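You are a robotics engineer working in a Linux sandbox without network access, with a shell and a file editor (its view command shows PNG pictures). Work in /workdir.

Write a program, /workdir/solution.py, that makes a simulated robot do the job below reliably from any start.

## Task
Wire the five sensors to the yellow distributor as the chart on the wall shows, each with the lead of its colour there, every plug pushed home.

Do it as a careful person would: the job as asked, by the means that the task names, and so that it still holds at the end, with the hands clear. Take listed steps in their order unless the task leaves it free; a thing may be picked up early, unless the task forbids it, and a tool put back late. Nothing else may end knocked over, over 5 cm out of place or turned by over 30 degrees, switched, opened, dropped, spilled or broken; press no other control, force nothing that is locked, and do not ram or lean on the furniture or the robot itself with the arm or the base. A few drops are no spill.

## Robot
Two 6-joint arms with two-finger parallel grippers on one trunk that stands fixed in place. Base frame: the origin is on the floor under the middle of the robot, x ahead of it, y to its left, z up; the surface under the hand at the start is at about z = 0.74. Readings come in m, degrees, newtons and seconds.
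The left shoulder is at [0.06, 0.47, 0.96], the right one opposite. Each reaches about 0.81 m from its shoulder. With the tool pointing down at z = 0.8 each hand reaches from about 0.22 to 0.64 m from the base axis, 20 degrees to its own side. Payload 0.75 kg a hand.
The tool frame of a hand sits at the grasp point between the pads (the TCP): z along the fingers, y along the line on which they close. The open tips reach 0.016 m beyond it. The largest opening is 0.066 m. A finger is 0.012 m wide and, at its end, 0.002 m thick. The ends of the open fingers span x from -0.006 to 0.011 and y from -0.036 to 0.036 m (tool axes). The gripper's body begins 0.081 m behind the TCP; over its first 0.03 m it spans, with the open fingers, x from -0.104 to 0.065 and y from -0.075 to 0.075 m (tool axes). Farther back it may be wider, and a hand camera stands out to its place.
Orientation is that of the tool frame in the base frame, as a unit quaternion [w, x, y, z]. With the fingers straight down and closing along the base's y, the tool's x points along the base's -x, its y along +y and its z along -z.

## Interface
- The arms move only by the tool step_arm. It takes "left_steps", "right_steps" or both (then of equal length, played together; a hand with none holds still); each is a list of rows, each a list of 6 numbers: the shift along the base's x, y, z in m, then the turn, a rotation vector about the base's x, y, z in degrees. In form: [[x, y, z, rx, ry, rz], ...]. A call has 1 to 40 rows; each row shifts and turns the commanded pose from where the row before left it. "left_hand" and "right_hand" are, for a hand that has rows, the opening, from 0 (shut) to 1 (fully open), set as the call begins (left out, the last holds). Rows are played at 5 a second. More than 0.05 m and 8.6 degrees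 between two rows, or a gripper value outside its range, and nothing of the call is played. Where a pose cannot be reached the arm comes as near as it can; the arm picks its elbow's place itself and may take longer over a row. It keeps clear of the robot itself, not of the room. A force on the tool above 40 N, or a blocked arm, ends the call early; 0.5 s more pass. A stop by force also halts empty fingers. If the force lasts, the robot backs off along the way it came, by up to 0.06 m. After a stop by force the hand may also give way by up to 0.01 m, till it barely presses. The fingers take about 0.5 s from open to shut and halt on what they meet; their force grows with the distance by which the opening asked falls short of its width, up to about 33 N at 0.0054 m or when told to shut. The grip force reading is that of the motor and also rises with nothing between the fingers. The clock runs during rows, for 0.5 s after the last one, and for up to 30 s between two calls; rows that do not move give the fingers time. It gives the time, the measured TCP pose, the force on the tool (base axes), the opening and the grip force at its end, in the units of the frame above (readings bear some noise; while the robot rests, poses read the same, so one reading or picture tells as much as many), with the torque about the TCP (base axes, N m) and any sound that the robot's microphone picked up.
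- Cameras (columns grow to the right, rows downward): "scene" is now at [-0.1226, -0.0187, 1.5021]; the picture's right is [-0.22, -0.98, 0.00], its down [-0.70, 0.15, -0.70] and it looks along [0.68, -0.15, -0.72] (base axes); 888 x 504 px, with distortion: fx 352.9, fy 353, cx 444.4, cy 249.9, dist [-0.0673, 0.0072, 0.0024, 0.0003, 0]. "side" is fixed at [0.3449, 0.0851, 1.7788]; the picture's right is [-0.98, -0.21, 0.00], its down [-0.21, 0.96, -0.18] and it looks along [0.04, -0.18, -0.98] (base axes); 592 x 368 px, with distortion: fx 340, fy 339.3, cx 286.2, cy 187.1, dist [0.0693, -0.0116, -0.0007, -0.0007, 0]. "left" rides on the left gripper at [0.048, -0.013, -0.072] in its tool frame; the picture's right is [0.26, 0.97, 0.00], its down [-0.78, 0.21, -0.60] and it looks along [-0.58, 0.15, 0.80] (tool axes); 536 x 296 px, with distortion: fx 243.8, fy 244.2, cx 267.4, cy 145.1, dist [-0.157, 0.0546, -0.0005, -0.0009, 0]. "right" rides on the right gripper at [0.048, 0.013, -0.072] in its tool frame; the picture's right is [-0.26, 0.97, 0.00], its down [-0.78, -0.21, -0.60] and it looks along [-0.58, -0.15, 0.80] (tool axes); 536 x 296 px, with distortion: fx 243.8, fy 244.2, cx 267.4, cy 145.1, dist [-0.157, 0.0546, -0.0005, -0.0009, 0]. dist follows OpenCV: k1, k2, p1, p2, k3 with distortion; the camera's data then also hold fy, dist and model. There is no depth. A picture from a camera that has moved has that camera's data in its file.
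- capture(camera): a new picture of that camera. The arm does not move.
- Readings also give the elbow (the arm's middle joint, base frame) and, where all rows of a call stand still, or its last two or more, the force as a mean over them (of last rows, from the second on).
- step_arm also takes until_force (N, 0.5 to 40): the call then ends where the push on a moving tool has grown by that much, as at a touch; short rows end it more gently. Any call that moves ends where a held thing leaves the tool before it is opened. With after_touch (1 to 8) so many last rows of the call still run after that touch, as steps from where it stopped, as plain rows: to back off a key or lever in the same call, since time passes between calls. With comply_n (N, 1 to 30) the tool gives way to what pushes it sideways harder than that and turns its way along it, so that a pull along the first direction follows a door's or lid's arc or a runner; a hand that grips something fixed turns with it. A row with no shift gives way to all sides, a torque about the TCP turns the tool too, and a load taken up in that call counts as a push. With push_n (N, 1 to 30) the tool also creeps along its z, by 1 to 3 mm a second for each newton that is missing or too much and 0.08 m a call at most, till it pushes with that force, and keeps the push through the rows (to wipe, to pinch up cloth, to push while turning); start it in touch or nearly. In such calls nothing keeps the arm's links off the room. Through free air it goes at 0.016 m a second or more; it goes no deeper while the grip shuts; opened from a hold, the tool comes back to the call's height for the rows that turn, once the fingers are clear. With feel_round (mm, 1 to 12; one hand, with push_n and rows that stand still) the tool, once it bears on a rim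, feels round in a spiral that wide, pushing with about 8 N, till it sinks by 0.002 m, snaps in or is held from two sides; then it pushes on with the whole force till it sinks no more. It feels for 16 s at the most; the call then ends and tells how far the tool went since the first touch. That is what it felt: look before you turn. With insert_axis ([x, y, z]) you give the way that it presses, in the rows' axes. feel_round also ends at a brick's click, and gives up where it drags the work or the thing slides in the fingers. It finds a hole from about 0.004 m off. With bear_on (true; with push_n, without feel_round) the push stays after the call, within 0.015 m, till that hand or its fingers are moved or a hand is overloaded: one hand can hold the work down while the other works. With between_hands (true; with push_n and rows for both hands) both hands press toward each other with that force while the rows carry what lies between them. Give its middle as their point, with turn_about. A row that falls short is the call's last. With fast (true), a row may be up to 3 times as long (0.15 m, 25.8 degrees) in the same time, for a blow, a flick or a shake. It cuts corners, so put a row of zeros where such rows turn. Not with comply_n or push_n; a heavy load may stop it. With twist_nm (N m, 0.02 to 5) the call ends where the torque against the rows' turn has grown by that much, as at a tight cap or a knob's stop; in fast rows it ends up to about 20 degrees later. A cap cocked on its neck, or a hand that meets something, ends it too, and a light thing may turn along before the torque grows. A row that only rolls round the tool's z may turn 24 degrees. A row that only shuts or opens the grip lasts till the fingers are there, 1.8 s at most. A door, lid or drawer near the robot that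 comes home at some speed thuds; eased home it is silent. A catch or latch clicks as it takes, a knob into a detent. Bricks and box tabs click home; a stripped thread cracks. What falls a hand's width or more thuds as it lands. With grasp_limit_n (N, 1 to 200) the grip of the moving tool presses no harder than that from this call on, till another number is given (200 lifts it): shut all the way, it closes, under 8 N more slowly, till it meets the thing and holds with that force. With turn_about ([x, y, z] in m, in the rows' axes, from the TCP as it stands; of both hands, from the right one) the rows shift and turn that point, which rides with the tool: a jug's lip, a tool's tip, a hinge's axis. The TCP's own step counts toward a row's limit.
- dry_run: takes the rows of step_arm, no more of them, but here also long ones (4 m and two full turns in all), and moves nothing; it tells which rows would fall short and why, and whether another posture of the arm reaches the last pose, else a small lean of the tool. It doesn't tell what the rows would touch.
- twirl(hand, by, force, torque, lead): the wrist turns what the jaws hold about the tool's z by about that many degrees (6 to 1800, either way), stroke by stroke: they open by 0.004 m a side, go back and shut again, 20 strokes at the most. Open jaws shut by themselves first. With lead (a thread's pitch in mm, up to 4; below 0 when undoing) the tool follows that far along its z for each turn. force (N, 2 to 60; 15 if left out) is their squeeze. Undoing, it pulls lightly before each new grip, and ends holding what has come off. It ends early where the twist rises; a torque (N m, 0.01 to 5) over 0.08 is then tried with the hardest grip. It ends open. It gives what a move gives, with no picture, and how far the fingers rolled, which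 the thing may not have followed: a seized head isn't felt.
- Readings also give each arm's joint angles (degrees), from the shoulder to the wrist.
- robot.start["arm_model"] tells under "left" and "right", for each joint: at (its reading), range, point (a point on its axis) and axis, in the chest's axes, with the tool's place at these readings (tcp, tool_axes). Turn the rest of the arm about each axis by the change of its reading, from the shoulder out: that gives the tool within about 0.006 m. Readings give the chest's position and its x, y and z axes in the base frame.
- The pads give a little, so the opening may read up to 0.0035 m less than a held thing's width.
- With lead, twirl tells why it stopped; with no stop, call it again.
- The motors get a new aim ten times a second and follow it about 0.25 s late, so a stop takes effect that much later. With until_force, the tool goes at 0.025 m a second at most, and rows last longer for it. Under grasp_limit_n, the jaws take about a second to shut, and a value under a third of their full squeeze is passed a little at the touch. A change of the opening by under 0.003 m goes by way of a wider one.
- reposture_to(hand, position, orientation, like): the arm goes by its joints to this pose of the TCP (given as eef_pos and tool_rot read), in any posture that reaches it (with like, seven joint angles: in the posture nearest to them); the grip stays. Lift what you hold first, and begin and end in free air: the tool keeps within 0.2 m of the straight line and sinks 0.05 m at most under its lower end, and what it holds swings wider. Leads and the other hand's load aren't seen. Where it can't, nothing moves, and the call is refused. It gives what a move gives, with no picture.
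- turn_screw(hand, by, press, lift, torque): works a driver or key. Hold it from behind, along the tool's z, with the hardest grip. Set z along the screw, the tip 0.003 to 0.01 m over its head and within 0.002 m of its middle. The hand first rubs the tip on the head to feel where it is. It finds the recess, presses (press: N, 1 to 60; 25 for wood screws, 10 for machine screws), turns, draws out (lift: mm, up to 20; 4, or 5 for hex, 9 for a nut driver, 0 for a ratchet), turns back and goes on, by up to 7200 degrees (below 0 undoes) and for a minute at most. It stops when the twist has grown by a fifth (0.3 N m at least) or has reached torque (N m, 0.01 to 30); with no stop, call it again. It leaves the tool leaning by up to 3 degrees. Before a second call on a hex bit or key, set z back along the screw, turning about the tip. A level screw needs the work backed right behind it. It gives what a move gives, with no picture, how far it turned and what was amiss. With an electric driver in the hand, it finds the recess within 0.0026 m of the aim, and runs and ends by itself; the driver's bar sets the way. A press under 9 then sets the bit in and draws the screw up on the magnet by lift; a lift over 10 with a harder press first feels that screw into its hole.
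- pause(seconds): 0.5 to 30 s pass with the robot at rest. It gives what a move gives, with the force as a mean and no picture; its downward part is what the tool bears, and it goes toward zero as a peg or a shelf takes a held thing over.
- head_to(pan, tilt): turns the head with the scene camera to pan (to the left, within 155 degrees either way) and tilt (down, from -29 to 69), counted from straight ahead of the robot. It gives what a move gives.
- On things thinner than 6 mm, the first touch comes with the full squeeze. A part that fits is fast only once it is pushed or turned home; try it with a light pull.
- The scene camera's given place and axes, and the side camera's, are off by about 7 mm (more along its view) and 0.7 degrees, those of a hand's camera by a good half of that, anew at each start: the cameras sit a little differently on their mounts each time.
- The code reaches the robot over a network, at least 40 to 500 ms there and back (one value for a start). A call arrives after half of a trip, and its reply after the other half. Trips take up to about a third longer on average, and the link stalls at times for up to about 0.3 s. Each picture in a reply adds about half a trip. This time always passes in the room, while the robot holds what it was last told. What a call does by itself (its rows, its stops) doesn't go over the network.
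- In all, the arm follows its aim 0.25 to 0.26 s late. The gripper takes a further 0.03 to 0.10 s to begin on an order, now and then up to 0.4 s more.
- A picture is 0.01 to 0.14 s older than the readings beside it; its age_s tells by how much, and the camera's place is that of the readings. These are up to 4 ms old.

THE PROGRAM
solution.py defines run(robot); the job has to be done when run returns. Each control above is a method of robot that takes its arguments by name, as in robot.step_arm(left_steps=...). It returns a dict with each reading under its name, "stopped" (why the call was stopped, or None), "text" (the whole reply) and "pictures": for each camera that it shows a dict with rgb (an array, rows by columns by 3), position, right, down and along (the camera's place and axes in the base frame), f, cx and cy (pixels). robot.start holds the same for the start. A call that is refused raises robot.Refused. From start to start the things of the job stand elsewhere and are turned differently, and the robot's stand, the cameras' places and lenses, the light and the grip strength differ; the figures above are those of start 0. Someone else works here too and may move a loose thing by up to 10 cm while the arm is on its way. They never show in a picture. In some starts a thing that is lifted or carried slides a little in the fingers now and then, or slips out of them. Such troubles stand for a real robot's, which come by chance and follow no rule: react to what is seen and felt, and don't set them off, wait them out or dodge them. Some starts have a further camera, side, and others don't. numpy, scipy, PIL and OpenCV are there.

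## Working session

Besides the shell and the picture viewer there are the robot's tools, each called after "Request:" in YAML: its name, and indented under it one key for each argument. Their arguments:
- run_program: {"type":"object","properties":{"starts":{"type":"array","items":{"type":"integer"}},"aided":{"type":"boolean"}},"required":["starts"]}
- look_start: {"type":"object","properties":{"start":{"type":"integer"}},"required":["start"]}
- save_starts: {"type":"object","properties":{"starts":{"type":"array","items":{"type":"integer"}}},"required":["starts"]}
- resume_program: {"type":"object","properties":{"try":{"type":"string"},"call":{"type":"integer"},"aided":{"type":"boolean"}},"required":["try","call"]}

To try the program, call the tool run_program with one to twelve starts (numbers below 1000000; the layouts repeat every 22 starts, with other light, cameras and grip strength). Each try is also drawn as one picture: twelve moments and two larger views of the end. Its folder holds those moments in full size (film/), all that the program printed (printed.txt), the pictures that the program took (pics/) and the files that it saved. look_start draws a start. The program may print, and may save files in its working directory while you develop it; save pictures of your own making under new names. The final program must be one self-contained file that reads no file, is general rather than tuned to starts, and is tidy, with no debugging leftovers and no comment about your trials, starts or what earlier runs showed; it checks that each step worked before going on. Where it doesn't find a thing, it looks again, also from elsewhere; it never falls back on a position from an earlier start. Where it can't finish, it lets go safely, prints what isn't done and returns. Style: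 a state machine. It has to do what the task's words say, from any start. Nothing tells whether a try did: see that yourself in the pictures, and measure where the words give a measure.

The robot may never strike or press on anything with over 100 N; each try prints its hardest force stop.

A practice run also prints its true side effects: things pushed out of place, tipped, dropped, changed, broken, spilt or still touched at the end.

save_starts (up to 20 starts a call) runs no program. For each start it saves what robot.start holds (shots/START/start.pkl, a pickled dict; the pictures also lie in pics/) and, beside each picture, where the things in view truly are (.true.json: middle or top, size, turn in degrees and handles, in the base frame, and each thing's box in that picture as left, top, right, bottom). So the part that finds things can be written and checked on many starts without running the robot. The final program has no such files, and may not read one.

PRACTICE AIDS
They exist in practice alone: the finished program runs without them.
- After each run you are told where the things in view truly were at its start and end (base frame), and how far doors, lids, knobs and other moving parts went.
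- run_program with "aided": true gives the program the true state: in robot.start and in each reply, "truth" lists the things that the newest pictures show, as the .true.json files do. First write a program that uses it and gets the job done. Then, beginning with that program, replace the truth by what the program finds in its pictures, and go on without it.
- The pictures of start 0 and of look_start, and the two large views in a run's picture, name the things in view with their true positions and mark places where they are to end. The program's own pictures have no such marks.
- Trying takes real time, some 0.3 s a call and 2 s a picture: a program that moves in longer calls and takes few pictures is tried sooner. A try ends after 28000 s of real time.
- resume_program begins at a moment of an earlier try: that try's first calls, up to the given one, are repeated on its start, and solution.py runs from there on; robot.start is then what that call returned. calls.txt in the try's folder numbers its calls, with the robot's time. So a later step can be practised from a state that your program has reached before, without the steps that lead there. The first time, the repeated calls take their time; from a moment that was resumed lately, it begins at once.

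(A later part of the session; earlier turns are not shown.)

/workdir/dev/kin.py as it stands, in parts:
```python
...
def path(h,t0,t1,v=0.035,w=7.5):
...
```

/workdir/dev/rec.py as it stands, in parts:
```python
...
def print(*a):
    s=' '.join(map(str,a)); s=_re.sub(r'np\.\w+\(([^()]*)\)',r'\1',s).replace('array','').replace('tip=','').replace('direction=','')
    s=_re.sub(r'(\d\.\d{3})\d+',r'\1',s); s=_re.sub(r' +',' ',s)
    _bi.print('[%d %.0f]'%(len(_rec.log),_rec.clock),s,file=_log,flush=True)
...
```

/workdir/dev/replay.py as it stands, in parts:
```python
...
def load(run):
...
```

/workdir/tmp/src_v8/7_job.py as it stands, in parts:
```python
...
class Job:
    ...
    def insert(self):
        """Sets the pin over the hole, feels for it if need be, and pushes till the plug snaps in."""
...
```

```bash
cd /workdir; cat src/5_skills.py
```

```text
# ---------------------------------------------------------------- handling plugs

SLANT = np.radians(42)
GRIP_OPENING, NARROW_OPENING, LOOSE_OPENING = 0.026, 0.02, 0.016
SEAT_DEPTH = 0.0107
EASED_GRIP, TURNING_GRIP, FULL_GRIP = 4, 10, 200
DOWNWARD = [0, 0, -1]


@dataclass
class Grip:
    """A way to take a lying plug: the fingers lean toward its tip; the camera is on the tip's side unless flipped."""
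    arm: Arm
    lean: float = SLANT
    flipped: bool = False
    skew: float = 0.0

    def pose(self, plugs):
        yaw = np.arctan2(plugs.direction[..., 1], plugs.direction[..., 0]) + self.skew
        axes = tool_axes(yaw, self.lean) if self.flipped else tool_axes(yaw + np.pi, -self.lean)
        station = GRIP_STATION + 0.008 * (np.sin(SLANT) - abs(np.sin(self.lean)))
        finger_end = plugs.at(station) + 0.006 * (abs(np.sin(self.lean)) - 1) * UP
        return finger_end - axes @ FINGER_END, axes

    def joints(self, plugs, height=0.0):
        tcp, axes = self.pose(plugs)
        return inverse(self.arm.side, tcp + height * UP, axes)

    def ease(self, plugs):
        """How comfortably the arm can grip there and lift again, up to 1; negative where it can't."""
        joints = np.stack([self.joints(plugs), self.joints(plugs, 0.05)])
        ease = np.array(np.minimum(joint_room(joints).min(0) / 0.25, 1))
        reached = ease > -0.5
        space = self.arm.cell.room.clearance(self.arm.side, joints[:, reached], GRIP_OPENING).min(0)
        ease[reached] = np.minimum(ease[reached], (space - 0.001) / 0.008)
        return ease.clip(-1, 1)

    def blocked(self, plug):
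        """Whether a finger would come down on the panel's plate while the plug lies lower."""
        tcp, axes = self.pose(plug)
        ends = tcp + (FINGER_END + grid([-0.005, 0.005], [-GRIP_OPENING / 2, GRIP_OPENING / 2], [0])) @ axes.T
        return plug.at(GRIP_STATION)[2] < LYING_Z + 0.005 and self.arm.cell.room.off_plate(ends).min() < 0.002

    def squared(self):
        return replace(self, skew=0.0)

    def aim(self):
        """Where a plug that lies flat is in the tool's axes when the fingers are about to shut."""
        plug = Plug(np.zeros(3), heading(0.0))
        return plug.to_tool(*self.squared().pose(plug))

    def hold(self):
        """Where the plug is held: the squeeze draws it a little deeper between the fingers."""
        aim = self.aim()
        return Plug(aim.tip + 0.0025 * (UP @ self.squared().pose(Plug(np.zeros(3), heading(0.0)))[1]), aim.direction)


def leans(held):
    """Whether the plug is held too steeply or too flatly for the hand to set it upright."""
    return not np.radians(31) < tilt_of(held) < np.radians(59)


def straightened(held):
    """How the plug is held once it no longer leans, having turned about the pads."""
    if not leans(held):
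        return held
    tilt, lever = np.clip(tilt_of(held), *np.radians([42, 50])), (held.tip - PAD) @ held.direction
    direction = unit(np.array([np.sin(tilt), held.direction[1], np.cos(tilt)]))
    return Plug(held.at(lever) + lever * direction, direction)


def upright_axes(held, azimuth):
    """Tool axes, facing the azimuth, in which the held plug points straight down."""
    axes = tool_axes(0.0, tilt_of(held))
    roll = Rotation.from_rotvec(np.cross(axes @ held.direction, -UP)).as_matrix()
    return rot_z(azimuth) @ roll @ axes


def insertion_options(arm, held, socket):
    """Azimuths from which the arm could push the held plug into the socket, and the ease of each."""
    room = arm.cell.room
    azimuths = np.radians(np.arange(-130, 131, 5))
    axes = upright_axes(held, azimuths)
    seated = room.socket(socket) - SEAT_DEPTH * UP - axes @ held.tip
    tcps = [seated - back * axes[..., 2] for back in (0.0, 0.02, 0.045)] + [seated + 0.04 * UP]
    joints = inverse(arm.side, np.stack(tcps), axes)
    space = room.clearance(arm.side, joints[:3], 0.016).min(0)
    return azimuths, np.minimum(np.minimum(joint_room(joints).min(0) / 0.35, (space + 0.003) / 0.016), 1)


def hindrance(arm, held, socket, azimuths):
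    """For each azimuth, how much the hand is among other cables, and other plugs are seen right behind the held one."""
    room, axes = arm.cell.room, upright_axes(held, azimuths)
    tcp = room.socket(socket) - SEAT_DEPTH * UP - axes @ held.tip
    sight = unit((room.socket(socket) - tcp - axes @ HAND_CAMERA[arm.side]) * [1, 1, 0])
    others = (room.socket([k for k in room.plugged if k != socket]) - room.socket(socket)) * [1, 1, 0]
    behind, beside = sight @ others.T, np.cross(UP, sight) @ others.T
    in_line = ((0 < behind) & (behind < 0.045)) * np.maximum(1 - (beside / 0.011) ** 2, 0)
    return room.tangle(arm.side, inverse(arm.side, tcp, axes), NARROW_OPENING) + 0.15 * in_line.sum(1)


def plug_near(cell, view, colour, expected, within):
    """The plug of this colour that the picture shows near the expected one."""
    middle = expected.at(GRIP_STATION)
    found = cell.room.plugs_in(view, colour, middle - within - 0.025, middle + within + 0.025)
    guesses = [expected] + [plug for plug in found[:2] if length(plug.at(GRIP_STATION) - middle) < within]
    plugs = [fit_lying(view, guess) for guess in guesses]
    best = max(plugs, key=lambda plug: plug.score + 2 * tint(view, colour, plug))
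    debug("near", len(plugs), best.score, tint(view, colour, best))
    if tint(view, colour, best) < 0.15:
        raise Setback(f"the {colour} plug is not where it was expected")
    return best


def plugs_round(room, view, colour, spot):
    """The plugs of this colour that seem to lie round the spot, the likeliest first; over 1, a score is certain."""
    plugs = [fit_lying(view, guess) for guess in room.plugs_in(view, colour, spot - 0.17, spot + 0.17)[:3]
             if guess.score > 0.2]
    for plug in plugs:
        plug.score = tint(view, colour, plug) / {"grey": 0.35, "orange": 0.52}.get(colour, 0.45)
    return sorted(plugs, key=lambda plug: -plug.score)


def shut(arm, widest=0.013):
    """Shuts the fingers hard; tells whether a plug is between them."""
    arm.hold(4, opening=0.0, grasp_limit_n=FULL_GRIP)
    debug("width", arm.read("width"))
    arm.holding = 0.009 < arm.read("width") < widest
    return arm.holding


def approach_plug(grip, colour, plug):
    """Brings the open fingers just over the plug, guided by the hand's camera; gives the plug as seen last."""
    arm = grip.arm
    for _ in range(3):
        nearby = length((arm.pose()[0] - plug.tip)[:2]) < 0.07
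        arm.travel(grip.joints(plug, 0.03), floor=0.79 if nearby else 0.91, opening=0.042)
        before, plug = plug, plug_near(arm.cell, arm.look(), colour, plug, 0.06)
        if grip.ease(plug) < -0.4:
            raise Setback(f"the {colour} plug lies awkwardly for this grip")
        if length(plug.tip - before.tip) < 0.02:
            break
    tcp, axes = grip.pose(plug)
    arm.settle(tcp + 0.008 * UP, axes, 0.002, opening=GRIP_OPENING)
    return plug


def shut_on_plug(grip, colour, plug):
    """Sets the fingers down beside the plug, checks by sight and shuts them; gives the plug's place in the hand."""
    arm, aim = grip.arm, grip.aim()
    for last in (False, True):
        arm.touch_down(0.026)
        plug = plug_near(arm.cell, arm.look(), colour, plug, 0.03)
        seen = plug.to_tool(*arm.pose())
        error = seen.at(GRIP_STATION) - aim.at(GRIP_STATION)
        along, above = error @ aim.direction, -(arm.pose()[1] @ error)[2]
        askew = abs(np.arcsin(seen.direction[1]))
        debug("grip error", np.array([along, error[1], above]) * 1e3, np.degrees(askew), np.degrees(plug.direction[2]))
        if (np.abs([along, error[1], max(above, 0)]) < ([0.007] * 3 if last else [0.0035, 0.007, 0.005])).all() and askew < 0.7:
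            break
        if last:
            raise Setback(f"the fingers don't get round the {colour} plug")
        arm.shift(0.015 * UP, stride=0.005)
        tcp, axes = grip.pose(plug)
        arm.settle(tcp + 0.012 * UP, axes, 0.002)
    if not shut(arm):
        raise Setback(f"the fingers missed the {colour} plug")
    direction = unit(seen.direction * [1, 0, 1])
    return Plug(grip.hold().at(GRIP_STATION) + (GRIP_STATION + along) * direction, direction)


def grip_anew(grip):
    """Loosens the fingers so that the plug drops flat, follows it if it slides, and shuts them; tells if they hold it."""
    arm = grip.arm
    arm.holding = False
    arm.hold(4, opening=LOOSE_OPENING)
    for _ in range(3):
        view, aim = arm.look(), grip.aim().from_tool(*arm.pose())
        fits = [fit_lying(view, Plug(aim.at(back), aim.direction)) for back in np.linspace(-0.027, 0.027, 7)]
        plug = max(fits, key=lambda plug: plug.score - 5 * length(plug.tip - aim.tip))
        slide = (plug.tip - aim.tip) @ aim.direction
        debug("slide", slide * 1e3, plug.score)
        if abs(slide) < 0.004:
            break
        arm.shift(slide * aim.direction + 0.003 * UP, stride=0.005)
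        arm.touch_down(0.012)
    return shut(arm)


def held_plug(arm, view, colour, held, doubt=0.004):
    return fit_held(view, *arm.pose(), colour, held, doubt)


def stands_out(held):
    """How far the held plug's tip is beyond the fingers, along the plug."""
    return (held.tip - FINGER_END) @ held.direction


def seen_mouths(view, sockets):
    """Where the picture shows the mouths of the sockets, by how much they are all off, and which show as empty."""
    steps = 0.001 * grid(np.arange(-8, 9), np.arange(-8, 9), [0])
    scores = ring_score(view, sockets[:, None] + steps) - 10 * length(steps)
    centres, scores = centre_rings(view, sockets + steps[scores.argmax(1)])
    shown = (scores > 0.45) & (length(sockets - view.position) < 0.34)
    rays = unit(centres - view.position)
    across = np.eye(3) - rays[:, :, None] * rays[:, None]
    errors = 0.003 * length(sockets - view.position)
    shift = np.zeros(3)
    for tolerance in (0.004, 0.0015, 0.0007):
        misses = length(turned(across, centres - sockets - shift))
        weighted = across * (shown / (1 + (misses / tolerance) ** 2) ** 2 / errors ** 2)[:, None, None]
        prior = np.diag(np.array([0.003, 0.003, 0.0015]) ** -2)
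        shift = np.linalg.solve(weighted.sum(0) + prior, turned(weighted, centres - sockets).sum(0))
    return centres, shift, shown & (misses < 0.0015)


def clear_mouths(view, room):
    """The mouths, as this picture shows them, of those sockets in which it would show a plug well."""
    sockets = room.socket(slice(None))
    mouths, _, shown = seen_mouths(view, sockets)
    shown &= view.sees(mouths[:, None] + np.linspace(0, 0.03, 4)[:, None] * UP).all(1)
    debug("mouths", np.flatnonzero(shown), length(sockets - view.position)[shown] * 100)
    return {socket: mouths[socket] for socket in np.flatnonzero(shown & (length(sockets - view.position) < 0.3))}


def look_unchanged(before, now, sockets):
    """Which sockets look the same in two pictures that were taken from one place."""
    def change(points):
        first, second = (np.log(view.sample(points, cv2.GaussianBlur(view.image, (0, 0), 0.7)) + 20)
                         for view in (before, now))
        return second - first

    exposure = np.median(change(level_grid(sockets.min(0) - 0.03, sockets.max(0) + 0.03, 0.76, 0.004)), axis=(0, 1))
    over_sockets = sockets[:, None] + grid([0.0], np.linspace(-0.004, 0.004, 5), np.linspace(0.0, 0.024, 7))
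    return length(change(over_sockets) - exposure).mean(1) < 0.17


def is_home(looks, colour, presses):
    """Whether these pairs of a view and the mouth in it show a plug all the way in; each press allows a little more."""
    if not looks:
        return presses > 0
    height, clearness = standing_height(looks)
    emptiness = np.mean([centre_rings(view, mouth[None], [0.0004])[1][0] for view, mouth in looks])
    debug("   standing", colour, looks[0][1][:2], len(looks), height * 1e3, clearness, emptiness)
    return (emptiness < 0.46 and clearness > (0.93 if colour == "grey" else 1.1) - 0.1 * presses
            and height < 0.0013 + 0.0004 * presses)


def line_up(arm, colour, held, socket, azimuth):
    """Looks at the plug and its socket together from just over it.

    Gives the plug's place in the hand, the mouth, and whether that shows clearly.
    """
    sockets = arm.cell.room.socket(slice(None))
    mouth = sockets[socket]
    for height in (0.01, 0.0075):
        axes = upright_axes(straightened(held), azimuth)
        arm.settle(mouth + height * UP - axes @ held.tip, axes, 0.002)
        view = arm.look()
        before, held = held, held_plug(arm, view, colour, held, 0.001)
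        _, shift, shown = seen_mouths(view, sockets)
        debug("low look", shift * 1e3, np.flatnonzero(shown), (held.tip - before.tip) * 1e3, held.score)
        mouth = sockets[socket] + shift
        if leans(held) or shown[socket] and length(held.tip - before.tip) < 0.003:
            break
    return held, mouth, shown[socket]


def stand_up(arm, held, start, axes):
    """Sets the tip of a leaning plug on the socket's mouth and draws the hand over it, so that the plug turns upright.

    The start is the TCP at which the plug's tip is at the mouth.
    """
    lean = (axes @ held.direction) * [1, 1, 0]
    way, goal = unit(lean), start + axes @ (held.tip - straightened(held).tip)
    arm.settle(start + PIN_RADIUS * lean + 0.004 * UP, axes, 0.001)
    arm.shift(-0.012 * UP, stride=0.002, until_force=3)
    arm.hold(2, grasp_limit_n=TURNING_GRIP)
    aim = arm.pose()[0]
    for _ in range(12):
        if (goal - arm.pose()[0]) @ way > 0.002:
            arm.shift(0.0028 * way, stride=0.0015, push_n=1.5, insert_axis=DOWNWARD)
            aim += 0.0028 * way
    debug("stood", (np.array([goal, arm.pose()[0], aim]) - start) @ way * 1e3, (arm.pose()[0] - start)[2] * 1e3)
    # The joints trail their aim; taking half of that back keeps the hand from going on as it rises.
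    arm.shift(0.5 * ((arm.pose()[0] - aim) @ way) * way, stride=0.003, grasp_limit_n=FULL_GRIP)
    arm.rise_to(start[2] + 0.028)


def push_line(arm):
    """The way to push a held plug: down, and a little backward, since the push bends a slanted hand forward."""
    fingers = arm.pose()[1][:, 2]
    return unit(0.8 * fingers[2] * fingers * [1, 1, 0] - UP)


def push_down(arm, rows):
    arm.hold(rows, push_n=16, insert_axis=push_line(arm).tolist())


def push_home(arm, start):
    """Lowers the held plug into the socket, feels for the hole and pushes; tells whether the plug snapped in.

    The start is the TCP at which the plug's tip is at the socket's mouth.
    """
    sounds, first = arm.cell.sounds, len(arm.cell.sounds)

    def depth():
        debug("  depth", (arm.pose()[0] - start) * 1e3, arm.read("contact_force"))
        return (start - arm.pose()[0])[2]

    def aside():
        return (start - arm.pose()[0]) * [1, 1, 0]

    def snapped():
        return sounds[first:][-1:] == ["snap"]

    arm.shift(-0.016 * UP, stride=0.003, until_force=5)
    arm.hold(3, push_n=10, feel_round=2 if depth() > 0.003 else 4, insert_axis=DOWNWARD)
    if snapped() or depth() > 0.0025 and length(aside()) < 0.007:
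        push_down(arm, 6)
    for _ in range(2):
        # A plug jams where the hand has strayed and so tilts it.
        if not snapped() and 0.0035 < depth() < SEAT_DEPTH and length(aside()) < 0.009:
            arm.play(np.tile([*aside() / 4, 0, 0, 0], (8, 1)), push_n=19, insert_axis=push_line(arm).tolist())
    return depth() > SEAT_DEPTH / 2 and snapped()


def brush_socket(arm, start, axes):
    """Winds the held plug's pin outward from the start, just over the socket's top, to push a cable off it."""
    arm.settle(start + 0.003 * UP, axes, 0.001)
    angles = np.radians(np.arange(0, 781, 20))
    spiral = np.minimum(0.0014 * angles, 0.01)[:, None] * heading(angles)
    arm.play(np.c_[np.diff(spiral, axis=0), np.zeros((len(angles) - 1, 3))])
    debug("brushed", (arm.pose()[0] - start) * 1e3, arm.read("contact_force"))
    arm.rise_to(start[2] + 0.028)


def grip_standing(grip, socket, azimuth):
    """Takes a plug that stands in its socket, centred on it by sight; tells whether there is one."""
    arm, held = grip.arm, grip.hold()
    axes = upright_axes(held, azimuth)
    seated = Plug(arm.cell.room.socket(socket) - PIN_END * UP, -UP)
    tcp = arm.cell.room.socket(socket) - SEAT_DEPTH * UP - axes @ held.tip
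    arm.travel(inverse(arm.side, tcp - 0.13 * axes[:, 2], axes), opening=NARROW_OPENING)
    arm.follow(sweep(arm.side, arm.joints(), inverse(arm.side, tcp - 0.04 * axes[:, 2], axes)), stride=0.02)
    arm.settle(tcp - 0.012 * axes[:, 2], axes, 0.003)
    closing = axes[:, 1]
    seen = fit_plug(arm.look(), seated, [0.0015 * closing, 0.003 * UP], [0.04 * np.cross(closing, UP)], PIN_END)
    aside = (seen.at(GRIP_STATION) - seated.at(GRIP_STATION)) @ closing
    debug("standing seen", aside * 1e3, (seen.tip - seated.tip) * 1e3, seen.score)
    if seen.score > 1.1 and abs(aside) < 0.003:
        tcp = tcp + aside * closing
    arm.settle(tcp, axes, 0.001)
    debug("standing grip", (arm.pose()[0] - tcp) * 1e3)
    if shut(arm, 0.016):
        return True
    missed = arm.read("width") > 0.009 or seen.score > 1.4
    back_off(arm)
    if missed:
        raise Setback("the fingers don't get round the standing plug")
    return False


def let_go(arm, retreat, opening=GRIP_OPENING):
    arm.holding, arm.anchor = False, None
    arm.hold(3, opening=opening, grasp_limit_n=FULL_GRIP)
    arm.shift(retreat, stride=0.012)


def back_off(arm):
    """Stops pushing a standing plug, lets go and draws the hand far back along its fingers, to slip off any cable."""
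    for _ in range(2):
        if arm.read("contact_force")[2] > 8:
            arm.shift(-0.011 * push_line(arm), stride=0.006)
    debug("eased off", arm.read("contact_force"))
    let_go(arm, 0.008 * UP - 0.03 * arm.pose()[1][:, 2], NARROW_OPENING)
    tcp, axes = arm.pose()
    way = inverse(arm.side, tcp - np.linspace(0, 0.17, 18)[:, None] * axes[:, 2], axes)
    smooth = np.abs(np.diff(way, axis=0, prepend=way[:1])).max(-1) < 0.3
    free = np.logical_and.accumulate(smooth & (joint_room(way) > -0.12))
    if free.sum() > 2:
        arm.follow(way[free], stride=0.018)


def lay_flat(grip, place, floor):
    """Takes the held plug to a place on the table and sets it down with an eased grip, in which it turns flat."""
    tcp, axes = grip.pose(place)
    grip.arm.travel(grip.joints(place, 0.04), floor=floor, stride=0.025)
    grip.arm.settle(tcp + 0.02 * UP, axes, 0.005)
    grip.arm.hold(2, grasp_limit_n=EASED_GRIP)
    debug("eased", grip.arm.read("width"), grip.arm.read("gripper_force"))
    grip.arm.touch_down(0.034, tcp[2] + 0.001)


def trail(arm, start, goal):
    """Lifts a loose lead so that it hangs from the start posture, sets its free plug down and goes on to the goal."""
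    tcp, axes, _ = forward(arm.side, start)
    arm.travel(start, floor=tcp[2] + 0.08, stride=0.025)
    arm.hold(6)
    onward = (forward(arm.side, goal)[0] - tcp) * [1, 1, 0]
    touched = inverse(arm.side, tcp - 0.05 * UP + 0.05 * onward, axes)
    if not np.isfinite(touched).all():
        raise Setback("the way down is out of reach")
    way = arm.route(goal, 0.0, start=touched)
    arm.follow(np.concatenate([sweep(arm.side, arm.joints(), touched), way]), stride=0.018)
```

```bash
cd /workdir; cat src/6_plan.py; ls runs | tail -30; ls runs/028* | head -50
```

```text
# ---------------------------------------------------------------- choosing places and grips

class Planner:
    """Judges grips and places for one lead, from a picture of the table.  Each setback adds chance to its choices."""

    def __init__(self, cell, view, colour, setbacks):
        self.cell, self.room, self.view = cell, cell.room, view
        layers = surface_layers(view)
        self.clutter = cv2.GaussianBlur((1 - layers["table"] - layers[colour]).clip(0, 1) * view.visible, (0, 0), 1.0)
        self.setbacks, self.used = setbacks, []
        self.random = np.random.default_rng(setbacks)

    def chance(self, *shape):
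        return min(0.12 * self.setbacks, 0.5) * self.random.standard_normal(shape)

    def use(self, place):
        """Notes that a plug is laid here, so that the next choice differs if this doesn't help."""
        self.used.append(place.at(GRIP_STATION))
        self.setbacks += 1

    def best(self, places):
        """The best of the scored places, or None if there are none."""
        return places[(places.score + self.chance(len(places.score))).argmax()] if len(places.score) else None

    def inserters(self, socket):
        """The arms that can push a plug into the socket, with their ease."""
        eases = {}
        for arm in self.cell.arms.values():
            azimuths, ease = insertion_options(arm, Grip(arm).hold(), socket)
            eases[arm] = (np.minimum(ease, 0.7) - hindrance(arm, Grip(arm).hold(), socket, azimuths)).max()
        return {arm: ease for arm, ease in eases.items() if ease > min(0.15, max(eases.values()) - 0.01)}

    def places(self, middles, yaws):
        """Plugs lying at these points, scored by the bare table round them."""
        directions = heading(yaws)
        middles = np.c_[middles[:, :2], np.full(len(middles), LYING_Z)]
        places = Plug(middles + GRIP_STATION * directions, directions)
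        space = np.min([self.room.table_space(places.at(station)) for station in (0.0, PLUG_LENGTH)], axis=0)
        around = middles[:, None] + 0.0075 * grid(np.arange(-3, 4), np.arange(-3, 4), [0])
        untidiness = np.minimum(4 * self.view.sample(around, self.clutter).mean(-1), 1)
        worn = sum(length(middles - spot) < 0.04 for spot in self.used)
        places.score = 40 * np.minimum(space - 0.025, 0) - 1.2 * untidiness - 0.7 * worn
        return places

    def table_places(self, anchor):
        """Places all over the table, or within the reach of a lead that is plugged in at the anchor."""
        low, high = self.room.table_corners()
        step = 0.02 if anchor is None else 0.015
        options = grid(np.arange(0.225, high[0], step), np.arange(low[1], high[1], step), np.radians(range(0, 360, 15)))
        usable = self.room.table_space(options) > 0.02
        if anchor is not None:
            usable &= length(options[:, :2] - self.room.socket(anchor)[:2]) < 0.21
        return self.places(options[usable], options[usable, 2])

    @staticmethod
    def strain(places, point):
        """How much cable it takes from each plug to the point, and by what angle it bends on the way."""
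        offset = (point - places.at(PLUG_LENGTH)) * [1, 1, 0]
        bend = np.arccos(np.clip(-(unit(offset) * places.direction).sum(-1), -1, 1))
        return length(offset) + 0.03 * (bend - np.sin(bend)), bend

    def prospects(self, places, socket):
        """How well plugs that come to lie about so could be taken to the socket."""
        return np.max([worth * np.mean([Grip(arm, lean, skew=skew).ease(places) for skew in (-0.3, 0.3)], axis=0)
                       + min(ease, 0.6) for arm, ease in self.inserters(socket).items()
                       for lean, worth in ((SLANT, 2.0), (0.44, 1.8), (0.09, 1.6))], axis=0)

    def landings(self, first, second):
        """Where the free plug could be laid on the way to the first socket, scored for its own way to the second."""
        yaws, radii = grid(np.radians(range(0, 360, 8)), [0.12, 0.15, 0.175]).T
        places = self.places(self.room.socket(first) + radii[:, None] * heading(yaws), yaws)
        from_edge = places.at(GRIP_STATION)[:, 0] - self.room.STAND[1][0]
        places.score += self.prospects(places, second) + 3 * radii + 30 * np.minimum(from_edge - 0.075, 0)
        return places

    def first_merit(self, first, second, seen_at):
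        """The prospects of a loose lead if it goes into this socket first; better if it needn't change hands."""
        ease = max(min(ease, 0.6) + 0.8 * (length(seen_at - SHOULDER[arm.side]) < 0.62)
                   for arm, ease in self.inserters(first).items())
        return ease + self.landings(first, second).score.max() + self.chance()

    def hanging(self, arm, spots, axes, hang):
        """Postures from which the free plug hangs just over the spots, and whether they are free."""
        joints = inverse(arm.side, spots + 0.02 * UP - hang, axes)
        return joints, np.minimum(joint_room(joints), self.room.clearance(arm.side, joints, 0.012) - 0.015) > 0

    def landing(self, arm, held, azimuth, first, second):
        """The best landing for the free plug and the posture from which to let it down."""
        places = self.landings(first, second)
        turns = np.radians([0, -25, 25, -50, 50])[:, None]
        joints, free = self.hanging(arm, places.at(-0.015), upright_axes(held, azimuth + turns),
                                    0.04 * heading(azimuth + turns) - 0.28 * UP)
        if not free.any():
            raise Setback("there is no place for the free plug")
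        merits = places.score + self.chance(len(places.score)) - 0.3 * np.abs(turns) - 99 * ~free
        turn, place = np.unravel_index(merits.argmax(), merits.shape)
        return places[place], joints[turn, place]

    def reachable(self, places, grip, joints):
        """Those places that the grip can reach, scored also by its ease and by how far the joints have to turn."""
        ease = grip.ease(places)
        places = places[ease > 0.1]
        there = grip.joints(places)
        places.score += (ease[ease > 0.1] - 0.15 * np.abs(there - joints).max(-1)
                         - 4 * self.room.tangle(grip.arm.side, there, GRIP_OPENING))
        return places

    def reseating_place(self, arm, joints, anchor, rest):
        """Where the arm can lay its plug and take it again at a slant; the lead's other end is at the rest."""
        places = self.reachable(self.table_places(anchor), Grip(arm), joints)
        needed, bend = self.strain(places, rest)
        places.score -= 0.4 * bend + (3 if anchor is None else 15) * np.maximum(needed - 0.15, 0)
        return self.best(places if anchor is None else places[needed < 0.205])

    def handing_place(self, grip, joints, anchor, socket):
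        """Where the grip can leave its plug for a better grip."""
        places = self.table_places(anchor)
        if anchor is None:
            behind = places.at(0.25)
            tcp, axes = grip.pose(places)
            free = self.hanging(grip.arm, behind, axes, -0.055 * places.direction - 0.325 * UP)[1]
            over_plate = self.room.off_plate(behind) < 0.02
            places.score += free + np.where(over_plate, -0.5, 30 * np.minimum(self.room.table_space(behind) - 0.02, 0))
        else:
            needed, bend = self.strain(places, self.room.socket(anchor))
            places.score -= bend
            places = places[(needed < 0.165) & (bend < 0.9)]
        places = self.reachable(places, grip, joints)
        prospects = self.prospects(places, socket)
        places.score += 1.5 * prospects
        return self.best(places[prospects > 0.4])

    def standing_grip(self, socket, leans):
        """The grip, with one of these leans, and the azimuth for taking the plug that stands in the socket."""
        options = []
        for arm, lean in product(self.cell.arms.values(), leans):
            held = Grip(arm, lean).hold()
            azimuths, ease = insertion_options(arm, held, socket)
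            merits = (np.minimum(ease, 0.7) + 0.6 * lean - 0.2 * np.abs(azimuths) + self.chance(len(ease))
                      - 1.5 * hindrance(arm, held, socket, azimuths))
            options.append((merits.max(), Grip(arm, lean), azimuths[merits.argmax()]))
        return max(options, key=lambda option: option[0])[1:]

    def grips(self, plugs, socket):
        """Possible grips as (plug, grip, whether it can take the plug to the socket), the best first."""
        inserters, options = self.inserters(socket), []
        for plug, arm, flipped, lean, skew in product(plugs, self.cell.arms.values(), (False, True),
                                                      (SLANT, 0.44, 0.09, -0.35, -0.66), (0, -0.25, 0.25, -0.48, 0.48)):
            grip = Grip(arm, lean, flipped, skew)
            ease = grip.ease(plug)
            if ease > 0.05:
                suits = arm in inserters and not flipped and lean > 0
                merit = suits * (1.9 + 0.7 * lean + min(inserters.get(arm, 0), 0.6)) + min(ease, 0.8) + 2 * plug.score
                merit -= 1.8 * abs(skew) + 0.4 * abs(lean - 0.5) + 2 * grip.blocked(plug)
                merit -= 5 * self.room.tangle(arm.side, grip.joints(plug), GRIP_OPENING)
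                options.append((merit + self.chance(), plug, grip, suits))
        return [option[1:] for option in sorted(options, key=lambda option: -option[0])]
023_start29
023_start33
023_start34
023_start38
023_start40
025_start0
025_start1
025_start2
025_start3
026_start0
026_start1
026_start2
026_start3
026_start5
027_start43
027_start44
027_start45
027_start51
028_start46
028_start48
028_start49
028_start52
028_start54
028_start57
028_start59
028_start64
028_start65
028_start66
028_start67
028_start73
runs/028_start46:
calls.txt
film
film.png
log.pkl
log.txt
pics
printed.txt
solution.py

runs/028_start48:
calls.txt
film
film.png
log.pkl
log.txt
pics
printed.txt
solution.py

runs/028_start49:
calls.txt
film
film.png
log.pkl
log.txt
pics
printed.txt
solution.py

runs/028_start52:
calls.txt
film
film.png
log.pkl
log.txt
pics
printed.txt
solution.py

runs/028_start54:
calls.txt
film
film.png
log.pkl
log.txt
pics
printed.txt
solution.py
```

```bash
cd /workdir; tail -5 runs/028_start46/log.txt | cut -c1-200; n=$(grep -n "== inspect" runs/028_start46/log.txt | head -1 | cut -d: -f1); tail -n +$n runs/028_start46/log.txt | grep -v "truth" | cut -c1-150 | head -130
```

```text
[825 1498]  standing orange [ 0.49 -0.235] 5 1.199 1.145 0.085
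[825 1498] doubtful [] [7, 0, 9, 1, 6, 2, 8, 10, 5, 4]
[825 1498]  LOOSE [(4, 16, 4)]
[826 1504] END
[826 1504] wall 2336 cpu 50
[756 1384] == inspect black 5 
[777 1416]  standing blue [ 0.374 -0.124] 2 0.599 1.386 0.0
[777 1416]  standing blue [ 0.49 -0.107] 3 -0.600 1.477 0.170
[777 1416]  standing grey [ 0.375 -0.252] 4 0.0 1.320 0.304
[777 1416]  standing grey [ 0.49 -0.139] 5 -1.0 1.137 0.244
[777 1416]  standing yellow [ 0.373 -0.06 ] 1 -0.400 1.622 0.275
[777 1416]  standing yellow [ 0.49 -0.171] 6 -1.0 1.303 0.094
[777 1416]  standing orange [ 0.49 -0.235] 5 1.399 1.106 0.071
[777 1416]  standing orange [ 0.374 -0.188] 2 0.0 1.418 0.300
[777 1416]  standing black [ 0.375 -0.316] 3 0.0 1.713 0.0
[777 1416]  standing black [ 0.491 -0.268] 4 3.0 1.512 0.290
[777 1416] doubtful [4, 5] [7, 0, 9, 1, 6, 2, 4, 8, 10, 5]
[777 1416]  LOOSE [(4, 16, 4)]
[777 1416] == press black 5 
[777 1416] standing right [65. 65.]
[783 1430] standing seen 0.514 [-0.207 0.097 0.423] 1.485
[785 1434] standing grip [ 0.577 -0.186 -0.087]
[786 1436] width 0.010
[786 1436] press from [ 489.741 -271.418 798.17 ]
[787 1438] pressed [ 490.782 -271.207 797.619]
[788 1439] eased off [-3.2, -0.6, 1.5]
[791 1445]  LOOSE [(4, 16, 4)]
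[791 1445] == press black 5 
[791 1445] standing right [85. 65.]
[796 1453] standing seen -3.152 [ 4.911 -2.29 -0.953] 0.885
[798 1457] standing grip [-0.174 -0.719 -0.548]
[799 1458] width 0.011
[799 1458] press from [ 491.194 -235.639 798.486]
[800 1461] pressed [ 492.927 -232.747 797.09 ]
[801 1462] eased off [-0.1, 1.0, 3.9]
[804 1468]  LOOSE [(4, 16, 4)]
[804 1468] == press orange 4 
[804 1468]  LOOSE [(4, 16, 4)]
[804 1468] == choose orange 4 wall 2299 cpu 48
[804 1468] == inspect orange 4 
[825 1498]  standing blue [ 0.374 -0.124] 2 0.599 1.377 0.0
[825 1498]  standing blue [ 0.49 -0.107] 3 -0.600 1.475 0.175
[825 1498]  standing grey [ 0.375 -0.252] 4 0.0 1.333 0.315
[825 1498]  standing grey [ 0.49 -0.139] 5 -1.0 1.198 0.233
[825 1498]  standing yellow [ 0.373 -0.06 ] 1 -0.600 1.611 0.259
[825 1498]  standing yellow [ 0.49 -0.171] 6 -0.8 1.316 0.088
[825 1498]  standing orange [ 0.374 -0.188] 2 -0.200 1.435 0.290
[825 1498]  standing black [ 0.375 -0.316] 3 -0.200 1.748 0.0
[825 1498]  standing black [ 0.491 -0.268] 4 -0.600 1.562 0.288
[825 1498]  standing orange [ 0.49 -0.235] 5 1.199 1.145 0.085
[825 1498] doubtful [] [7, 0, 9, 1, 6, 2, 8, 10, 5, 4]
[825 1498]  LOOSE [(4, 16, 4)]
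[826 1504] END
[826 1504] wall 2336 cpu 50
```

```bash
cd /workdir; cat tmp/r2.py; cat tmp/r13.py; cat dev/rec.py; cat dev/devrun.py
```

```text
import sys; sys.path.insert(0,'/workdir/tmp')
from a2 import *
run=sys.argv[1]; a,b=int(sys.argv[2]),int(sys.argv[3])
shots,log,extra=load(run); ims=[]
for s in shots:
    if a<=s['i']<=b:
        im=(255*(cv2.imread(s['file'])/255)**.8).astype(np.uint8); im=cv2.resize(im,(536,296)); cv2.putText(im,'%d %s'%(s['i'],s['cam']),(2,14),0,.5,(0,0,255)); ims.append(im)
ims=ims[:12]
ims+=[ims[0]*0]*(-len(ims)%3)
cv2.imwrite('/workdir/tmp/v.png',np.vstack([np.hstack(ims[k:k+3]) for k in range(0,len(ims),3)]))
import sys; sys.path.insert(0,'/workdir/tmp')
from a2 import *
run=sys.argv[1]; shots,log,extra=load(run); ims=[]
R=[tuple(map(int,a.split('-'))) for a in sys.argv[2:]]
for s in shots:
    if any(a<=s['i']<=b for a,b in R):
        im=(255*(cv2.imread(s['file'])/255)**.8).astype(np.uint8); im=cv2.resize(im,(536,296))[:200,140:400]; im=cv2.resize(im,None,fx=1.5,fy=1.5,interpolation=cv2.INTER_CUBIC); cv2.putText(im,'%d %s'%(s['i'],s['cam']),(2,14),0,.5,(0,0,255)); ims.append(im)
ims=ims[:16]
ims+=[ims[0]*0]*(-len(ims)%4)
cv2.imwrite('/workdir/tmp/v.png',np.vstack([np.hstack(ims[k:k+4]) for k in range(0,len(ims),4)]))
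import pickle as _pk, time as _tm, traceback as _tb, builtins as _bi, re as _re, datetime as _dt
np.set_printoptions(precision=3,suppress=True,linewidth=200)
_log=None; _rec=None; WALL_LIMIT=2700
def _now(): return _dt.datetime.now().timestamp()
_t0=_now()
class _Out(BaseException): pass
def print(*a):
    s=' '.join(map(str,a)); s=_re.sub(r'np\.\w+\(([^()]*)\)',r'\1',s).replace('array','').replace('tip=','').replace('direction=','')
    s=_re.sub(r'(\d\.\d{3})\d+',r'\1',s); s=_re.sub(r' +',' ',s)
    _bi.print('[%d %.0f]'%(len(_rec.log),_rec.clock),s,file=_log,flush=True)
debug=print
class Rec:
    def __init__(s,r): s.r=r; s.start=r.start; s.Refused=r.Refused; s.log=[]; s.clock=0; s.truth=r.start.get('truth'); s.extra={}
    def __getattr__(s,n):
        def f(**k):
            if _now()-_t0>WALL_LIMIT or s.clock>2*WALL_LIMIT or len(s.log)>1500: raise _Out()
            r=getattr(s.r,n)(**k); s.clock=r.get('clock',s.clock); s.truth=r.get('truth',s.truth)
            s.log.append((n,k,{a:b for a,b in r.items() if a!='pictures'}))
            x=' | '.join(l for l in r['text'].split('\n') if not l.startswith(("stops so far",'clock','left_','right_','chest','head pan','left joints','right joints')))
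            x=x.replace('; the commanded pose is now the measured one','').replace(' hand)',')').replace('tool went since the first touch','went').replace('approached as far as the arm can','')
            if n=='step_arm' and x and 'changed by as much' not in x: print('     >',x[:300])
            return r
        return f
def recorded(fn):
    def run(robot):
        global _log,_rec,_t0
        _t0=_now()
        _log=open('log.txt','w'); _rec=Rec(robot)
        try: fn(_rec); print('END')
        except _Out: print('WATCHDOG')
        except Exception: _tb.print_exc(file=_log); _bi.print('CRASH')
        finally:
            print('wall %.0f cpu %.0f'%(_now()-_t0,_tm.process_time())); _pk.dump((_rec.log,_rec.extra),open('log.pkl','wb'))
    return run
MOST_SETBACKS=30
def _wrap(name):
    f=getattr(Job,name)
    def g(self,*a):
        print('==',name,self.colour,self.socket,'' if name!='choose' else 'wall %.0f cpu %.0f'%(_now()-_t0,_tm.process_time()))
        _rec.extra.setdefault('states',[]).append((len(_rec.log),name,self.colour,self.socket,self.anchor,dict(self.room.plugged) if self.room else {},self.cell.calibration.values.copy(),self.held and (self.held.tip,self.held.direction)))
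        if self.room: _rec.extra['room']=(self.room.low,self.room.high); _rec.extra['guess']=self.cell.calibration.guess
        r=f(self,*a)
        if name in('release','hand_on') and _rec.truth and self.colour:
            print('   truth',[(t['centre'],t.get('yaw'),t.get('tilt')) for t in _rec.truth if t['name']==self.colour+' plug'])
        if name in('release','press','inspect') and _rec.truth:
            bad=[(k,round((t['centre'][2]-SOCKETS[k,2])*1e3),t.get('tilt')) for k,col in self.room.plugged.items() for t in _rec.truth if t['name']==col+' plug' and length(np.array(t['centre'])-self.room.socket(k)-0.013*UP)<0.03 and (t['centre'][2]-SOCKETS[k,2]>0.0145 or t.get('tilt',0)>5)]
            if bad: print('   LOOSE',bad)
        if name=='memorise': _rec.extra['lookouts']=[(a.side,j,m) for a,j,m in self.lookouts]
        if name=='calibrate': print(self.cell.calibration.values[:4],[self.cell.calibration.agreeing(s) for s in SIDES],len(self.cell.calibration.sightings))
        return r
    g.__name__=name
    setattr(Job,name,g)
for _n in ('survey calibrate memorise choose find guess plan take reseat hand_on carry aim straighten insert brush release unplug inspect press recover'.split()): _wrap(_n)
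run=recorded(run)
```

```bash
cd /workdir; grep -n "LOOSE\|== release\|== press\|standing [lr]" runs/028_start46/log.txt | cut -c1-100 | head -60; cat runs/028_start46/printed.txt | tail -40 | cut -c1-200
```

```text
39:[122 213] == release blue 7 
91:[257 421] == release blue 0 
114:[287 481] == release grey 9 
136:[316 543] == release grey 1 
145:[325 558] == press grey 1 
146:[325 558] standing right [85. 60.]
151:[337 581] == press grey 1 
152:[337 581] standing right [85. 0.]
157:[346 598] == press grey 9 
195:[393 683] == release grey 9 
216:[419 744] == release grey 1 
246:[474 840] == release yellow 6 
272:[523 926] == release yellow 2 
318:[603 1096] == release orange 4 
321:[608 1104]  LOOSE [(4, 16, 5)]
345:[649 1176] == release orange 8 
348:[653 1183]  LOOSE [(4, 16, 4)]
390:[724 1315] == release black 10 
393:[728 1322]  LOOSE [(4, 16, 4)]
413:[752 1376] == release black 5 
416:[756 1384]  LOOSE [(4, 16, 4)]
430:[777 1416]  LOOSE [(4, 16, 4)]
431:[777 1416] == press black 5 
432:[777 1416] standing right [65. 65.]
439:[791 1445]  LOOSE [(4, 16, 4)]
440:[791 1445] == press black 5 
441:[791 1445] standing right [85. 65.]
448:[804 1468]  LOOSE [(4, 16, 4)]
449:[804 1468] == press orange 4 
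450:[804 1468]  LOOSE [(4, 16, 4)]
464:[825 1498]  LOOSE [(4, 16, 4)]
```

```bash
cd /workdir; sed -n 292,322p runs/028_start46/log.txt | cut -c1-220; python - <<'E'
import pickle
log,extra=pickle.load(open('runs/028_start46/log.pkl','rb'))
for i in list(range(596,609))+list(range(797,804)):
    n,k,r=log[i]
    t=[(x['centre'],x.get('tilt'),x.get('yaw')) for x in r.get('truth',[]) if x['name']=='orange plug']
    print(i+1,n,{a:b for a,b in k.items() if 'steps' not in a},r.get('right_eef_pos'),r.get('right_contact_force'),r.get('right_width'),r.get('heard'),t)
E
```

```text
[562 1000] seen [0.345 0.046] [(([0.349, 0.058]), 1.77), (([0.403, 0.071]), 1.6), (([ 0.423, -0.078]), 0.05)]
[562 1000] == plan orange 4 
[562 1000] == take orange 4 
[562 1000] take right [25.21 14.324] False Plug(([0.359, 0.08 , 0.745]), ([ 0.418, 0.907, -0.041]), score=0.873) carry
[565 1012] near 3 1.537 0.960
[572 1022] near 2 1.557 0.963
[572 1022] grip error [-0.998 -0.499 -4.066] 14.396 -0.030
[573 1025] width 0.010
[573 1025] == carry orange 4 
[573 1025] carry 75.0 1.0 0.040 [ -46.194 -20.05 33.832 58.783 12.415 -267.036]
[573 1025] landing Plug(([ 0.47 , -0.434, 0.746]), ([-0.105, -0.995, 0. ]), score=2.498)
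[577 1045] == aim orange 4 
[578 1045] hover [26.426 0.161 20.608] [0.908 0.01 0.42 ] 1.377 [75. 65.181] 24.205
[581 1049] low look [ 0.708 0.398 -0.942] [2 7] [-0.126 0.07 0.391] 1.362
[581 1049] == straighten orange 4 
[590 1060] stood [ 7.367 7.258 18.02 ] 0.087
[593 1064] == aim orange 4 
[594 1064] hover [22.871 0.222 26.932] [ 0.808 -0.005 0.589] 1.540 [75. 53.895] 24.919
[597 1068] low look [-0.172 -0.656 -0.313] [3 4] [ 0.437 -0.039 -0.167] 1.530
[597 1068] == insert orange 4 
[600 1074]  depth [ 0.108 -0.262 -3.587] [0.7, -1.2, -0.8]
[601 1092]  > the right went: [-0.000, -0.000, -0.003]
[601 1092]  depth [-0.45 -0.492 -7.388] [-0.1, 3.4, 6.4]
[602 1093]  depth [-0.321 -0.908 -8.169] [-2.1, -1.1, 18.8]
[603 1096]  > heard: snap
[603 1096]  depth [-0.511 -0.855 -9.518] [-9.8, -1.9, 24.1]
[603 1096] == release orange 4 
[605 1098] eased off [4.0, 3.2, 0.3]
[608 1104]  truth [([0.435, -0.387, 0.746], 176.0, 90), ([0.484, -0.237, 0.788], 35.0, 5)]
[608 1104]  LOOSE [(4, 16, 5)]
[608 1104] == find orange 8 
597 capture {'camera': 'right'} None None None None [([0.438, -0.384, 0.747], 87, -176.0), ([0.485, -0.238, 0.805], 0, 29.0)]
598 step_arm {} [0.4896, -0.2439, 0.8185] [-6.5, -0.9, 3.7] 0.0106 None [([0.438, -0.384, 0.747], 88, -178.0), ([0.484, -0.237, 0.8], 1, 29.0)]
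599 step_arm {} [0.4904, -0.246, 0.8172] [-7.2, -1.2, 2.9] 0.0106 None [([0.437, -0.385, 0.746], 90, -179.0), ([0.485, -0.238, 0.798], 1, 29.0)]
600 step_arm {'until_force': 5} [0.4907, -0.2459, 0.8103] [0.7, -1.2, -0.8] 0.0106 None [([0.435, -0.387, 0.746], 90, 176.0), ([0.485, -0.238, 0.792], 1, 29.0)]
601 step_arm {'push_n': 10, 'feel_round': 2, 'insert_axis': [0, 0, -1]} [0.4905, -0.2463, 0.8067] [-0.1, 3.4, 6.4] 0.0106 None [([0.435, -0.387, 0.746], 90, 176.0), ([0.485, -0.238, 0.788], 1, 30.0)]
602 step_arm {'push_n': 16, 'insert_axis': [-0.08563305643547778, -0.3363872268221494, -0.9378222716892696]} [0.4908, -0.2468, 0.806] [-2.1, -1.1, 18.8] 0.0106 None [([0.435, -0.387, 0.746], 90, 176.0), ([0.485, -0.239, 0.787], 2, 30.0)]
603 step_arm {'push_n': 19, 'insert_axis': [-0.08666113592584636, -0.3333152025117217, -0.9388241705956509]} [0.4907, -0.2468, 0.8047] [-9.8, -1.9, 24.1] 0.0106 snap [([0.435, -0.387, 0.746], 90, 176.0), ([0.484, -0.239, 0.786], 2, 30.0)]
604 step_arm {} [0.4907, -0.2466, 0.8047] [0.1, 1.5, 9.6] 0.0106 None [([0.435, -0.387, 0.746], 90, 176.0), ([0.485, -0.239, 0.786], 2, 30.0)]
605 step_arm {} [0.4905, -0.2461, 0.805] [4.0, 3.2, 0.3] 0.0106 None [([0.435, -0.387, 0.746], 90, 176.0), ([0.485, -0.238, 0.786], 1, 29.0)]
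606 step_arm {'grasp_limit_n': 200, 'right_hand': 0.30303030303030304} [0.4907, -0.246, 0.805] [-0.4, 0.4, -0.3] 0.0197 None [([0.435, -0.387, 0.746], 90, 176.0), ([0.484, -0.238, 0.786], 4, 30.0)]
607 step_arm {} [0.4808, -0.2701, 0.8193] [6.2, 1.8, -5.3] 0.0197 None [([0.435, -0.387, 0.746], 90, 176.0), ([0.484, -0.237, 0.788], 5, 35.0)]
608 step_arm {} [0.4425, -0.4016, 0.9183] [-0.8, 2.2, -4.9] 0.0197 None [([0.435, -0.387, 0.746], 90, 176.0), ([0.484, -0.237, 0.788], 5, 35.0)]
609 step_arm {'right_hand': 1.0} [0.4591, -0.4393, 0.9372] [1.4, -0.7, 3.0] 0.0659 None [([0.435, -0.387, 0.746], 90, 176.0), ([0.484, -0.237, 0.788], 5, 35.0)]
798 step_arm {} [0.4859, -0.2407, 0.7999] [0.5, 1.1, 2.7] 0.0193 None [([0.37, -0.19, 0.783], 2, 95.0), ([0.484, -0.237, 0.788], 4, 34.0)]
799 step_arm {'grasp_limit_n': 200, 'right_hand': 0.0} [0.486, -0.2408, 0.7997] [2.6, 1.8, 3.7] 0.0114 None [([0.37, -0.19, 0.783], 2, 95.0), ([0.485, -0.237, 0.788], 2, 34.0)]
800 step_arm {'push_n': 16, 'insert_axis': [-0.025793427430262278, -0.06831643529599703, -0.9973302180170055]} [0.4878, -0.238, 0.7982] [-3.7, -0.1, 17.6] 0.0107 None [([0.37, -0.19, 0.783], 2, 95.0), ([0.486, -0.235, 0.787], 9, 24.0)]
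801 step_arm {} [0.4874, -0.2382, 0.7983] [-0.1, 1.0, 3.9] 0.0107 None [([0.37, -0.19, 0.783], 2, 95.0), ([0.486, -0.235, 0.787], 8, 23.0)]
802 step_arm {'grasp_limit_n': 200, 'right_hand': 0.30303030303030304} [0.4862, -0.2401, 0.7974] [0.8, 0.3, 2.3] 0.0197 None [([0.37, -0.19, 0.783], 2, 95.0), ([0.485, -0.236, 0.788], 4, 24.0)]
803 step_arm {} [0.4784, -0.2457, 0.8201] [3.6, 0.4, -4.3] 0.0197 None [([0.37, -0.19, 0.783], 2, 95.0), ([0.485, -0.236, 0.788], 4, 24.0)]
804 step_arm {} [0.4821, -0.2547, 0.9884] [-0.8, -0.1, -4.1] 0.0197 None [([0.37, -0.19, 0.783], 2, 95.0), ([0.485, -0.237, 0.788], 4, 24.0)]
```

```bash
cd /workdir; export OMP_NUM_THREADS=1; python tmp/r2.py 028_start46 590 603; cp tmp/v.png tmp/v1.png; python tmp/r2.py 028_start46 796 825
```

```text
(no output)
```

View /workdir/tmp/v.png

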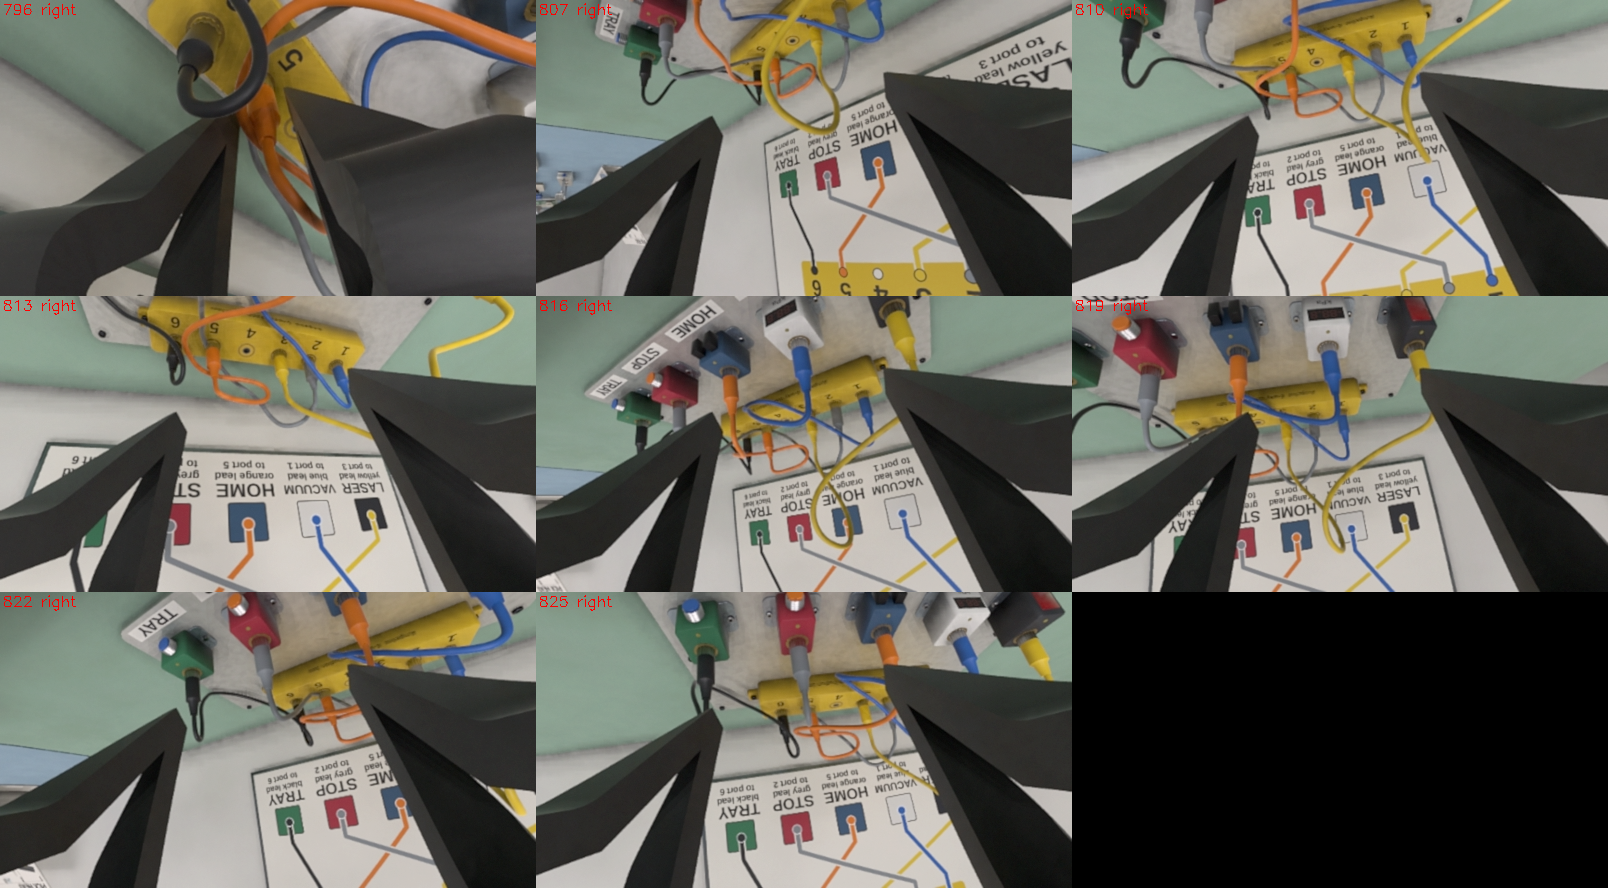

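```bash
cd /workdir; export OMP_NUM_THREADS=1; cat > tmp/z1.py <<'E'
import sys; sys.path.insert(0,'/workdir/tmp')
from a2 import *
run=sys.argv[1]; shots,log,extra=load(run); ims=[]
for a in sys.argv[2:]:
    i,x,y,r=map(int,a.split(','))
    s=[s for s in shots if s['i']==i][0]
    im=(255*(cv2.imread(s['file'])/255)**.8).astype(np.uint8)
    im=cv2.copyMakeBorder(im,100,100,100,100,0)[y+100-r:y+100+r,x+100-r:x+100+r]
    im=cv2.resize(im,(400,400),interpolation=cv2.INTER_CUBIC); cv2.putText(im,'%d'%i,(2,14),0,.5,(0,0,255)); ims.append(im)
ims+=[ims[0]*0]*(-len(ims)%4)
cv2.imwrite('/workdir/tmp/v.png',np.vstack([np.hstack(ims[k:k+4]) for k in range(0,len(ims),4)]))
E
python tmp/z1.py 028_start46 578,260,100,90 581,260,100,90 594,260,100,90 597,260,100,90 796,260,110,70 807,238,70,35 810,220,75,35 813,213,55,35
```

```text
(no output)
```

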